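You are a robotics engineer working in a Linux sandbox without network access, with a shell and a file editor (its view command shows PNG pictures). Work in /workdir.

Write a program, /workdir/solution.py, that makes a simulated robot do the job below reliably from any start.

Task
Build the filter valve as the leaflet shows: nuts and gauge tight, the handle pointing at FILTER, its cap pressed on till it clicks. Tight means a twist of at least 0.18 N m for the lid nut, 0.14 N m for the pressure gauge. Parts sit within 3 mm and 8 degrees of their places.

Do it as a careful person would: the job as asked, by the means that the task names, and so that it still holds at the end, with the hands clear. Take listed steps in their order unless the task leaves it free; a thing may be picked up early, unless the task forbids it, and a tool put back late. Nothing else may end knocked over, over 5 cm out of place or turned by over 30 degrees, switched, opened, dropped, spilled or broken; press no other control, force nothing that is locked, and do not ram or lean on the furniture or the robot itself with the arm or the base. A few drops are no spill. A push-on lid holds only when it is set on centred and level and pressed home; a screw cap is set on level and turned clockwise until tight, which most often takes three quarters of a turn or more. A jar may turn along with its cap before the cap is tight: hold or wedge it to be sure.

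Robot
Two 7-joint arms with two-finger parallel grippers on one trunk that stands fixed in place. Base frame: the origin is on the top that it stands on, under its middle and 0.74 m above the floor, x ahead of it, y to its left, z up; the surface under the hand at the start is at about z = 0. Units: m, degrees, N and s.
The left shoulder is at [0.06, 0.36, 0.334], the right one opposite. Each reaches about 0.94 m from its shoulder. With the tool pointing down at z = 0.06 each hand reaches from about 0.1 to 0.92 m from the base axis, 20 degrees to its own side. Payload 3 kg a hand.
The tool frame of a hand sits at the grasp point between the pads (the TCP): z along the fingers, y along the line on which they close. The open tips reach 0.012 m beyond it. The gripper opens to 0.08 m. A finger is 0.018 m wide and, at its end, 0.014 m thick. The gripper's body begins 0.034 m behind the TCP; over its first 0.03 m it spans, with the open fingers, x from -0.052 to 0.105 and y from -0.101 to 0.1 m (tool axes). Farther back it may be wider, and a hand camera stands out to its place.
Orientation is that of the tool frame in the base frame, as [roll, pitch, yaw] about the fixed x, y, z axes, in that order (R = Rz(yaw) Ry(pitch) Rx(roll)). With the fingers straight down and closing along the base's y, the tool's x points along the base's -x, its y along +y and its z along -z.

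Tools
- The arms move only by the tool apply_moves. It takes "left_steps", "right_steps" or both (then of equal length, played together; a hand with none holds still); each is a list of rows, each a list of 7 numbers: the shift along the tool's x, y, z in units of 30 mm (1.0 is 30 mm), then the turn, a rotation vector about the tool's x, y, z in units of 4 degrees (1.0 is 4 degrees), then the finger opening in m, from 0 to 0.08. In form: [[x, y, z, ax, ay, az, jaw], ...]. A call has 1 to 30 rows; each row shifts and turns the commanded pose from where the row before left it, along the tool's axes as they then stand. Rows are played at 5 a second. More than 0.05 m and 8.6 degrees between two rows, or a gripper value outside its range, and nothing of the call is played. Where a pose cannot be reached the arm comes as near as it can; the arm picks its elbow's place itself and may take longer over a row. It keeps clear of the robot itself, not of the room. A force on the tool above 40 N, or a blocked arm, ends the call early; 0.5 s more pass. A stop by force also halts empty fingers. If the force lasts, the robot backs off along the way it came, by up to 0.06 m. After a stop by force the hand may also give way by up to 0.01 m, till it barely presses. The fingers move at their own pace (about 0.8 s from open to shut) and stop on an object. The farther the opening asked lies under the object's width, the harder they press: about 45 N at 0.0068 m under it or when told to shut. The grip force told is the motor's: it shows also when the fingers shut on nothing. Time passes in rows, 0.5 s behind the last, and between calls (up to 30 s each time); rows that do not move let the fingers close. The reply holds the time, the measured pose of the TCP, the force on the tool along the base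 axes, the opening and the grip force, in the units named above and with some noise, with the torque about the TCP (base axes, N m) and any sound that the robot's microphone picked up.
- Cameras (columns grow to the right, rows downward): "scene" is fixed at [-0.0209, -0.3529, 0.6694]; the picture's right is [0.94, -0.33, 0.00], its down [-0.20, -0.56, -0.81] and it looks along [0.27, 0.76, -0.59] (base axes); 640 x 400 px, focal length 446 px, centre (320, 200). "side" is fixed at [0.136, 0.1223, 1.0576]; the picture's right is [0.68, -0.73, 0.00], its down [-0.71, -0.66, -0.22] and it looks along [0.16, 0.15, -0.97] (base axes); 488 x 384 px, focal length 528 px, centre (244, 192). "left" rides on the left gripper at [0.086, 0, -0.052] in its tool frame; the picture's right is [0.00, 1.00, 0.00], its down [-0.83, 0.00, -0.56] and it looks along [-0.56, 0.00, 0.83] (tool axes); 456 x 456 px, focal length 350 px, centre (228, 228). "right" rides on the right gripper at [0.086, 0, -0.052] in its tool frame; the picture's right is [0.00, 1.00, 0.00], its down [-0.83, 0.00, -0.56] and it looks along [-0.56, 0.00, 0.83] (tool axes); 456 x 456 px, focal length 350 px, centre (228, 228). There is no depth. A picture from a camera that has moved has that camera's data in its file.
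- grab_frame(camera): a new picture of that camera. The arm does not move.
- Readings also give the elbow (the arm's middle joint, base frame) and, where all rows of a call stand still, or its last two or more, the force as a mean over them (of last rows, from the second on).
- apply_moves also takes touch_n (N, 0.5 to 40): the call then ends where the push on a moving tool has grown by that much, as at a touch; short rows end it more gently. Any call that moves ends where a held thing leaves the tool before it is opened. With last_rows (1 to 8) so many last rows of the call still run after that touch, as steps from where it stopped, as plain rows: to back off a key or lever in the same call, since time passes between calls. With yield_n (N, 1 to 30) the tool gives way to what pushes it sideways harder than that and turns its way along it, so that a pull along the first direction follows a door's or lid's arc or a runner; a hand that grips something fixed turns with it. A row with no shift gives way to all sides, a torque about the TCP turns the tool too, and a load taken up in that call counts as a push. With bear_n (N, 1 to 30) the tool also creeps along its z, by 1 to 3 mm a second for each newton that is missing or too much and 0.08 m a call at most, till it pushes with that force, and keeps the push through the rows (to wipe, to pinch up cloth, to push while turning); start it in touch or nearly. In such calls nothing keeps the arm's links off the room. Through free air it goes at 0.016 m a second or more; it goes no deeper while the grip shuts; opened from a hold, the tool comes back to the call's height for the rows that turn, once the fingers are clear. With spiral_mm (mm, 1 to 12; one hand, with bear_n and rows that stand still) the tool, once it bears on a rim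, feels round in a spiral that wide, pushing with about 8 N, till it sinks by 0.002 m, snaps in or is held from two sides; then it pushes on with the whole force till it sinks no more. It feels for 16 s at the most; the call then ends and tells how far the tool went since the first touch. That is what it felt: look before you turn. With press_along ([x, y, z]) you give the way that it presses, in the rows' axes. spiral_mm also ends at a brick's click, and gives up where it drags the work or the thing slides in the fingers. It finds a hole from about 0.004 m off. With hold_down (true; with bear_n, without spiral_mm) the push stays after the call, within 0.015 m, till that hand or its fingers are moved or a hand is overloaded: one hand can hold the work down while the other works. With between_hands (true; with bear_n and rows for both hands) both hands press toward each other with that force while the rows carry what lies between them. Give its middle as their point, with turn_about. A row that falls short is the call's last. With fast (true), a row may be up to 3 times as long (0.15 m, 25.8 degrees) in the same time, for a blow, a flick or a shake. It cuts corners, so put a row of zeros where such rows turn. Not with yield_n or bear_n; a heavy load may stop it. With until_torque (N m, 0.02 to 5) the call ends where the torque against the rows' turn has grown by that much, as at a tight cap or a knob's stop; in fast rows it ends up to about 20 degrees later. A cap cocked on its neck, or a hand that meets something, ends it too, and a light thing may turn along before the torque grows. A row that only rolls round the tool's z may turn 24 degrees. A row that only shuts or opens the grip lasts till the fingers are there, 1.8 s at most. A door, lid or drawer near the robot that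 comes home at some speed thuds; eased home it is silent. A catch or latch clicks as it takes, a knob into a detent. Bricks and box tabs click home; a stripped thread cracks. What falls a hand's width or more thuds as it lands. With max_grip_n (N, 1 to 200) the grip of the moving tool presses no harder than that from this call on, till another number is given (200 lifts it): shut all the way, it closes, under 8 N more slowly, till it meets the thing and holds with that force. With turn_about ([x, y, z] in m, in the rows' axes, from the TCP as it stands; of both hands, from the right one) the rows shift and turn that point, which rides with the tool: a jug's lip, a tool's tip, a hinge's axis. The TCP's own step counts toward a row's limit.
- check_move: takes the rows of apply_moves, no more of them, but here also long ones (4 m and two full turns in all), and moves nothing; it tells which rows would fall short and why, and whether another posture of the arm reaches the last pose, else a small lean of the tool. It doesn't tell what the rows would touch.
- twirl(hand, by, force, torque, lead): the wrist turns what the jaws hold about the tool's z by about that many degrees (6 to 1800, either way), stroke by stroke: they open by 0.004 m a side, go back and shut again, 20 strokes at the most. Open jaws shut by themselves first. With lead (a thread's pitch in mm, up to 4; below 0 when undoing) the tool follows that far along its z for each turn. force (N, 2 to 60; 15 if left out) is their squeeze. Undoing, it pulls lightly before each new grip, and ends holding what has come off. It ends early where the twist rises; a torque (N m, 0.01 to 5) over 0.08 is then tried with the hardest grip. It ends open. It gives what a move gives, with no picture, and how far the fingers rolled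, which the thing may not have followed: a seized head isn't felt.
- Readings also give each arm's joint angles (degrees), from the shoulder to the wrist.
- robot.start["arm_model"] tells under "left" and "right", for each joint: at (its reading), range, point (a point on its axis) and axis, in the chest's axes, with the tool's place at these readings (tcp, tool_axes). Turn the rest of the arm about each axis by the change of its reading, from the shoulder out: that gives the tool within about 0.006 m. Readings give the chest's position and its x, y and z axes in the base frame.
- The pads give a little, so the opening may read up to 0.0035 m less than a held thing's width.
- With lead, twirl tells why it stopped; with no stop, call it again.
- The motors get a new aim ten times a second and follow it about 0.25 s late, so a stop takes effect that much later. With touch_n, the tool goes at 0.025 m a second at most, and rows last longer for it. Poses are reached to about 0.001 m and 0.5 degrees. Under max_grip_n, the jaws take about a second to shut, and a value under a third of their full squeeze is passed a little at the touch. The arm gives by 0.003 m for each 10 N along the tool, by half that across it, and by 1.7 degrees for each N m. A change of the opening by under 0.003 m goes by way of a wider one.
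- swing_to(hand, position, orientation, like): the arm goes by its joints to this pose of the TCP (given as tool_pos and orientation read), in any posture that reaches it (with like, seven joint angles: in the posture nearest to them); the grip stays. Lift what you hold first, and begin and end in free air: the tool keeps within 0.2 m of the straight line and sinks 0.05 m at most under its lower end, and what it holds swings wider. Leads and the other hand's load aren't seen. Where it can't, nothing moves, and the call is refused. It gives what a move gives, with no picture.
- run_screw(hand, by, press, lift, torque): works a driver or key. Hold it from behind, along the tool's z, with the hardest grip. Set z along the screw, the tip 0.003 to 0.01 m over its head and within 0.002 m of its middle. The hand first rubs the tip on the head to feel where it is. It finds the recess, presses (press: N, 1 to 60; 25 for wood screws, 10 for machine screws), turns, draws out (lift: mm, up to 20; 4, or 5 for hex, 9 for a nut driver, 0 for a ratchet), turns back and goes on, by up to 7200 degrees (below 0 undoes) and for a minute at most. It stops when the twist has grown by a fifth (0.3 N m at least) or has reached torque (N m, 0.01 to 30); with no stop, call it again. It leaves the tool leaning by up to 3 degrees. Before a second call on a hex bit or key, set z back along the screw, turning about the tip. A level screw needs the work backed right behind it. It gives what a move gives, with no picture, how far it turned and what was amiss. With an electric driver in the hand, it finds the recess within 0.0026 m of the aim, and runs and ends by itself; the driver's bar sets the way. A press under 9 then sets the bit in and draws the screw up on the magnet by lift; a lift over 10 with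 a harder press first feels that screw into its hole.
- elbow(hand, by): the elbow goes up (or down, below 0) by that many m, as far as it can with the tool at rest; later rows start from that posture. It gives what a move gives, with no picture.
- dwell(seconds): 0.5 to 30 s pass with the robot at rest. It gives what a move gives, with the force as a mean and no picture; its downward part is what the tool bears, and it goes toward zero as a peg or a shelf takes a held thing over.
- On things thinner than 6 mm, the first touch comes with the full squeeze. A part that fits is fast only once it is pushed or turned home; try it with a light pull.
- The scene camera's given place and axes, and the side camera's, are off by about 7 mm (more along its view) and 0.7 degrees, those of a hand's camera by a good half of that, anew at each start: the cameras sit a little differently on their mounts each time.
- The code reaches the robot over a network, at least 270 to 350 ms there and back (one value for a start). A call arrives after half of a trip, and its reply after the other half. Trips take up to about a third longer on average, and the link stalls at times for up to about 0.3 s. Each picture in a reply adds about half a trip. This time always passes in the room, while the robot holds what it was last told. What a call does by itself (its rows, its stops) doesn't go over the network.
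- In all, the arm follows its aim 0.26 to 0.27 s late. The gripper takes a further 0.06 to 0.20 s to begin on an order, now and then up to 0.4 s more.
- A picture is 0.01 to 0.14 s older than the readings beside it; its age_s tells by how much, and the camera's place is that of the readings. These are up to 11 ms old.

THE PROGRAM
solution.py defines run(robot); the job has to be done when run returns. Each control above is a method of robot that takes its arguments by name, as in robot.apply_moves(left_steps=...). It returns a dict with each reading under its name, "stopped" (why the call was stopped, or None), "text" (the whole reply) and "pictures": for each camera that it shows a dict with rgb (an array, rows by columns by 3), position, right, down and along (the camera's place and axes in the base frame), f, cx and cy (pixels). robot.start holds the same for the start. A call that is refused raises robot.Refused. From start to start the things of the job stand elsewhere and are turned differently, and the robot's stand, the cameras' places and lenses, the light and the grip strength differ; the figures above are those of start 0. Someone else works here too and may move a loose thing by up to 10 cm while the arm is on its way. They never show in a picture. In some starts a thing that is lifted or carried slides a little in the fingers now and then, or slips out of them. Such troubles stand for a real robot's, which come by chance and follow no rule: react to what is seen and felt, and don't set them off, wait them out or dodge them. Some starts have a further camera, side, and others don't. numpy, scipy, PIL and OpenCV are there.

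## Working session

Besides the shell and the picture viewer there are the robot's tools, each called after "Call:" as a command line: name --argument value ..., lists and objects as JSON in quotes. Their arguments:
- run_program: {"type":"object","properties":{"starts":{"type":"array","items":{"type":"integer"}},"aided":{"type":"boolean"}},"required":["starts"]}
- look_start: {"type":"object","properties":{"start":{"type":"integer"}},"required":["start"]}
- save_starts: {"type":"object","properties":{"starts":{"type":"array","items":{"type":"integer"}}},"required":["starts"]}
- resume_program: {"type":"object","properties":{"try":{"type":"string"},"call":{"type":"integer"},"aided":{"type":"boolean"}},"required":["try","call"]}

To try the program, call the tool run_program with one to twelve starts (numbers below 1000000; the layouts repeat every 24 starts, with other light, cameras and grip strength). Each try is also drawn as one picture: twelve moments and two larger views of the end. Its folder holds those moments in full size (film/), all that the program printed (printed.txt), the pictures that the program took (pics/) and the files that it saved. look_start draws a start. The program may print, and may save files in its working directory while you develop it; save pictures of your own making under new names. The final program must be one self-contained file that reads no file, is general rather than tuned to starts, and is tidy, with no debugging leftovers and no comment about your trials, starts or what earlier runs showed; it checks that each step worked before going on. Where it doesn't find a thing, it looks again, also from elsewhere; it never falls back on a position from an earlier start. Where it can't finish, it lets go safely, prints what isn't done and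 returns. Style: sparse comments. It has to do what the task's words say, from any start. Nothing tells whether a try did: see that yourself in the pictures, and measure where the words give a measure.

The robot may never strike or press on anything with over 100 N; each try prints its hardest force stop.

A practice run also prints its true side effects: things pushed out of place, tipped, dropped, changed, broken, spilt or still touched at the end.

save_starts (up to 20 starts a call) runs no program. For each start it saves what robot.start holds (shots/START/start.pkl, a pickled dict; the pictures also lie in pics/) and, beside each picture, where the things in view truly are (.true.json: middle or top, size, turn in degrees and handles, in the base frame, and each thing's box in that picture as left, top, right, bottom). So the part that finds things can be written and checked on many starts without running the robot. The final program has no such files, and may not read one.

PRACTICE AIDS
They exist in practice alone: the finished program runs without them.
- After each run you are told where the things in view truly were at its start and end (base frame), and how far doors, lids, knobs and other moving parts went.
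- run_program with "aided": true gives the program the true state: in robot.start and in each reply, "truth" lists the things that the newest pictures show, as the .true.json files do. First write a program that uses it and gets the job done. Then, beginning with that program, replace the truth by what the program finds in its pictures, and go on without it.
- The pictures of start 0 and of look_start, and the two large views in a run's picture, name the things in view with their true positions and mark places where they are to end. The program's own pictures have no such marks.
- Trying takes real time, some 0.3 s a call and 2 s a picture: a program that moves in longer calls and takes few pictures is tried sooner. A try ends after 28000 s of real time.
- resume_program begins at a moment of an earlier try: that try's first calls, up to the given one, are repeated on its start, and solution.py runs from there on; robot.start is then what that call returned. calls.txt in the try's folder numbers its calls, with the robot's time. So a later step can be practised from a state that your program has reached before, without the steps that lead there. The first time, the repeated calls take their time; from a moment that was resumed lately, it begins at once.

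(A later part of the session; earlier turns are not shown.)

View /tmp/m.png

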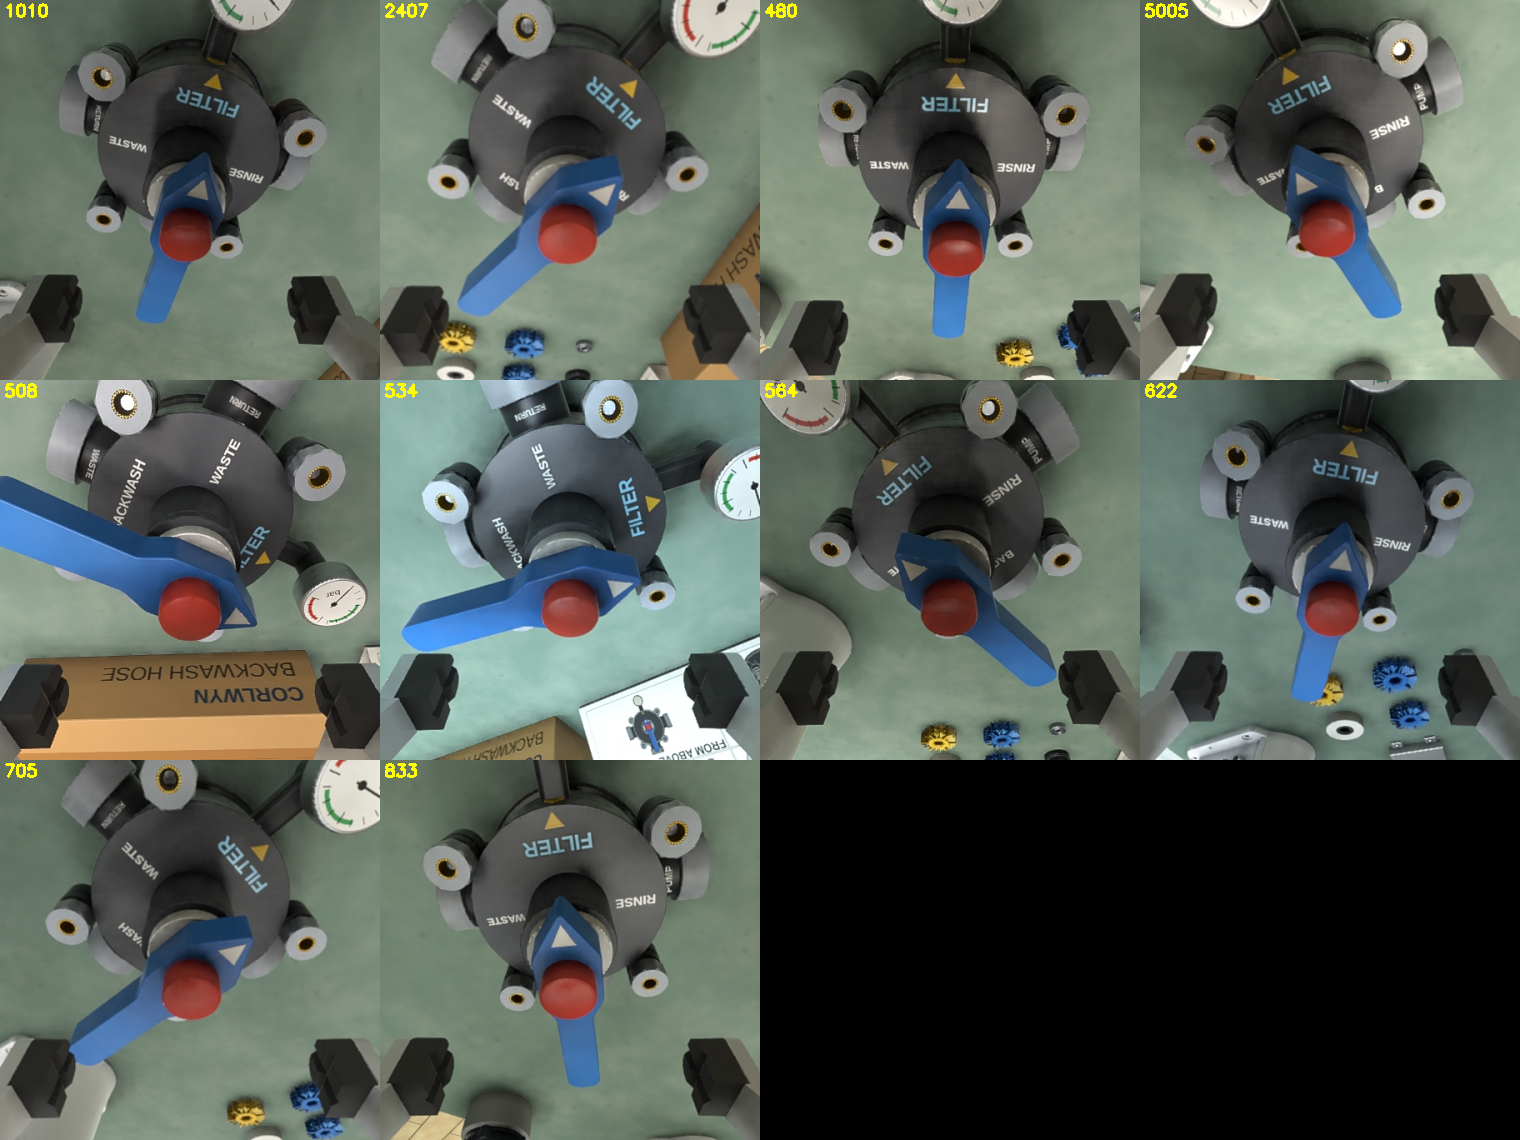

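View /workdir/runs/038_start622/film.png

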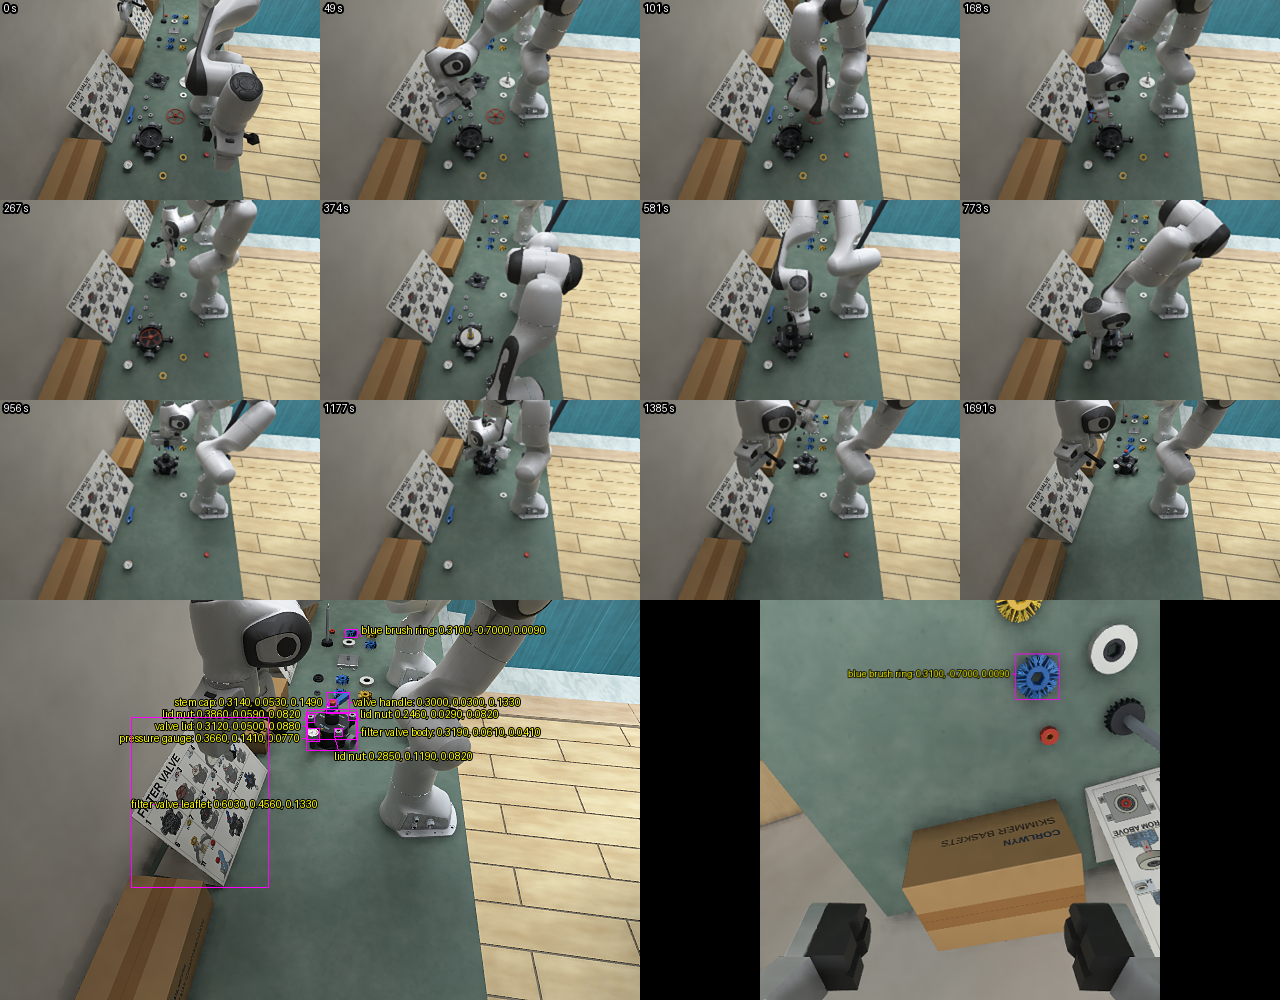

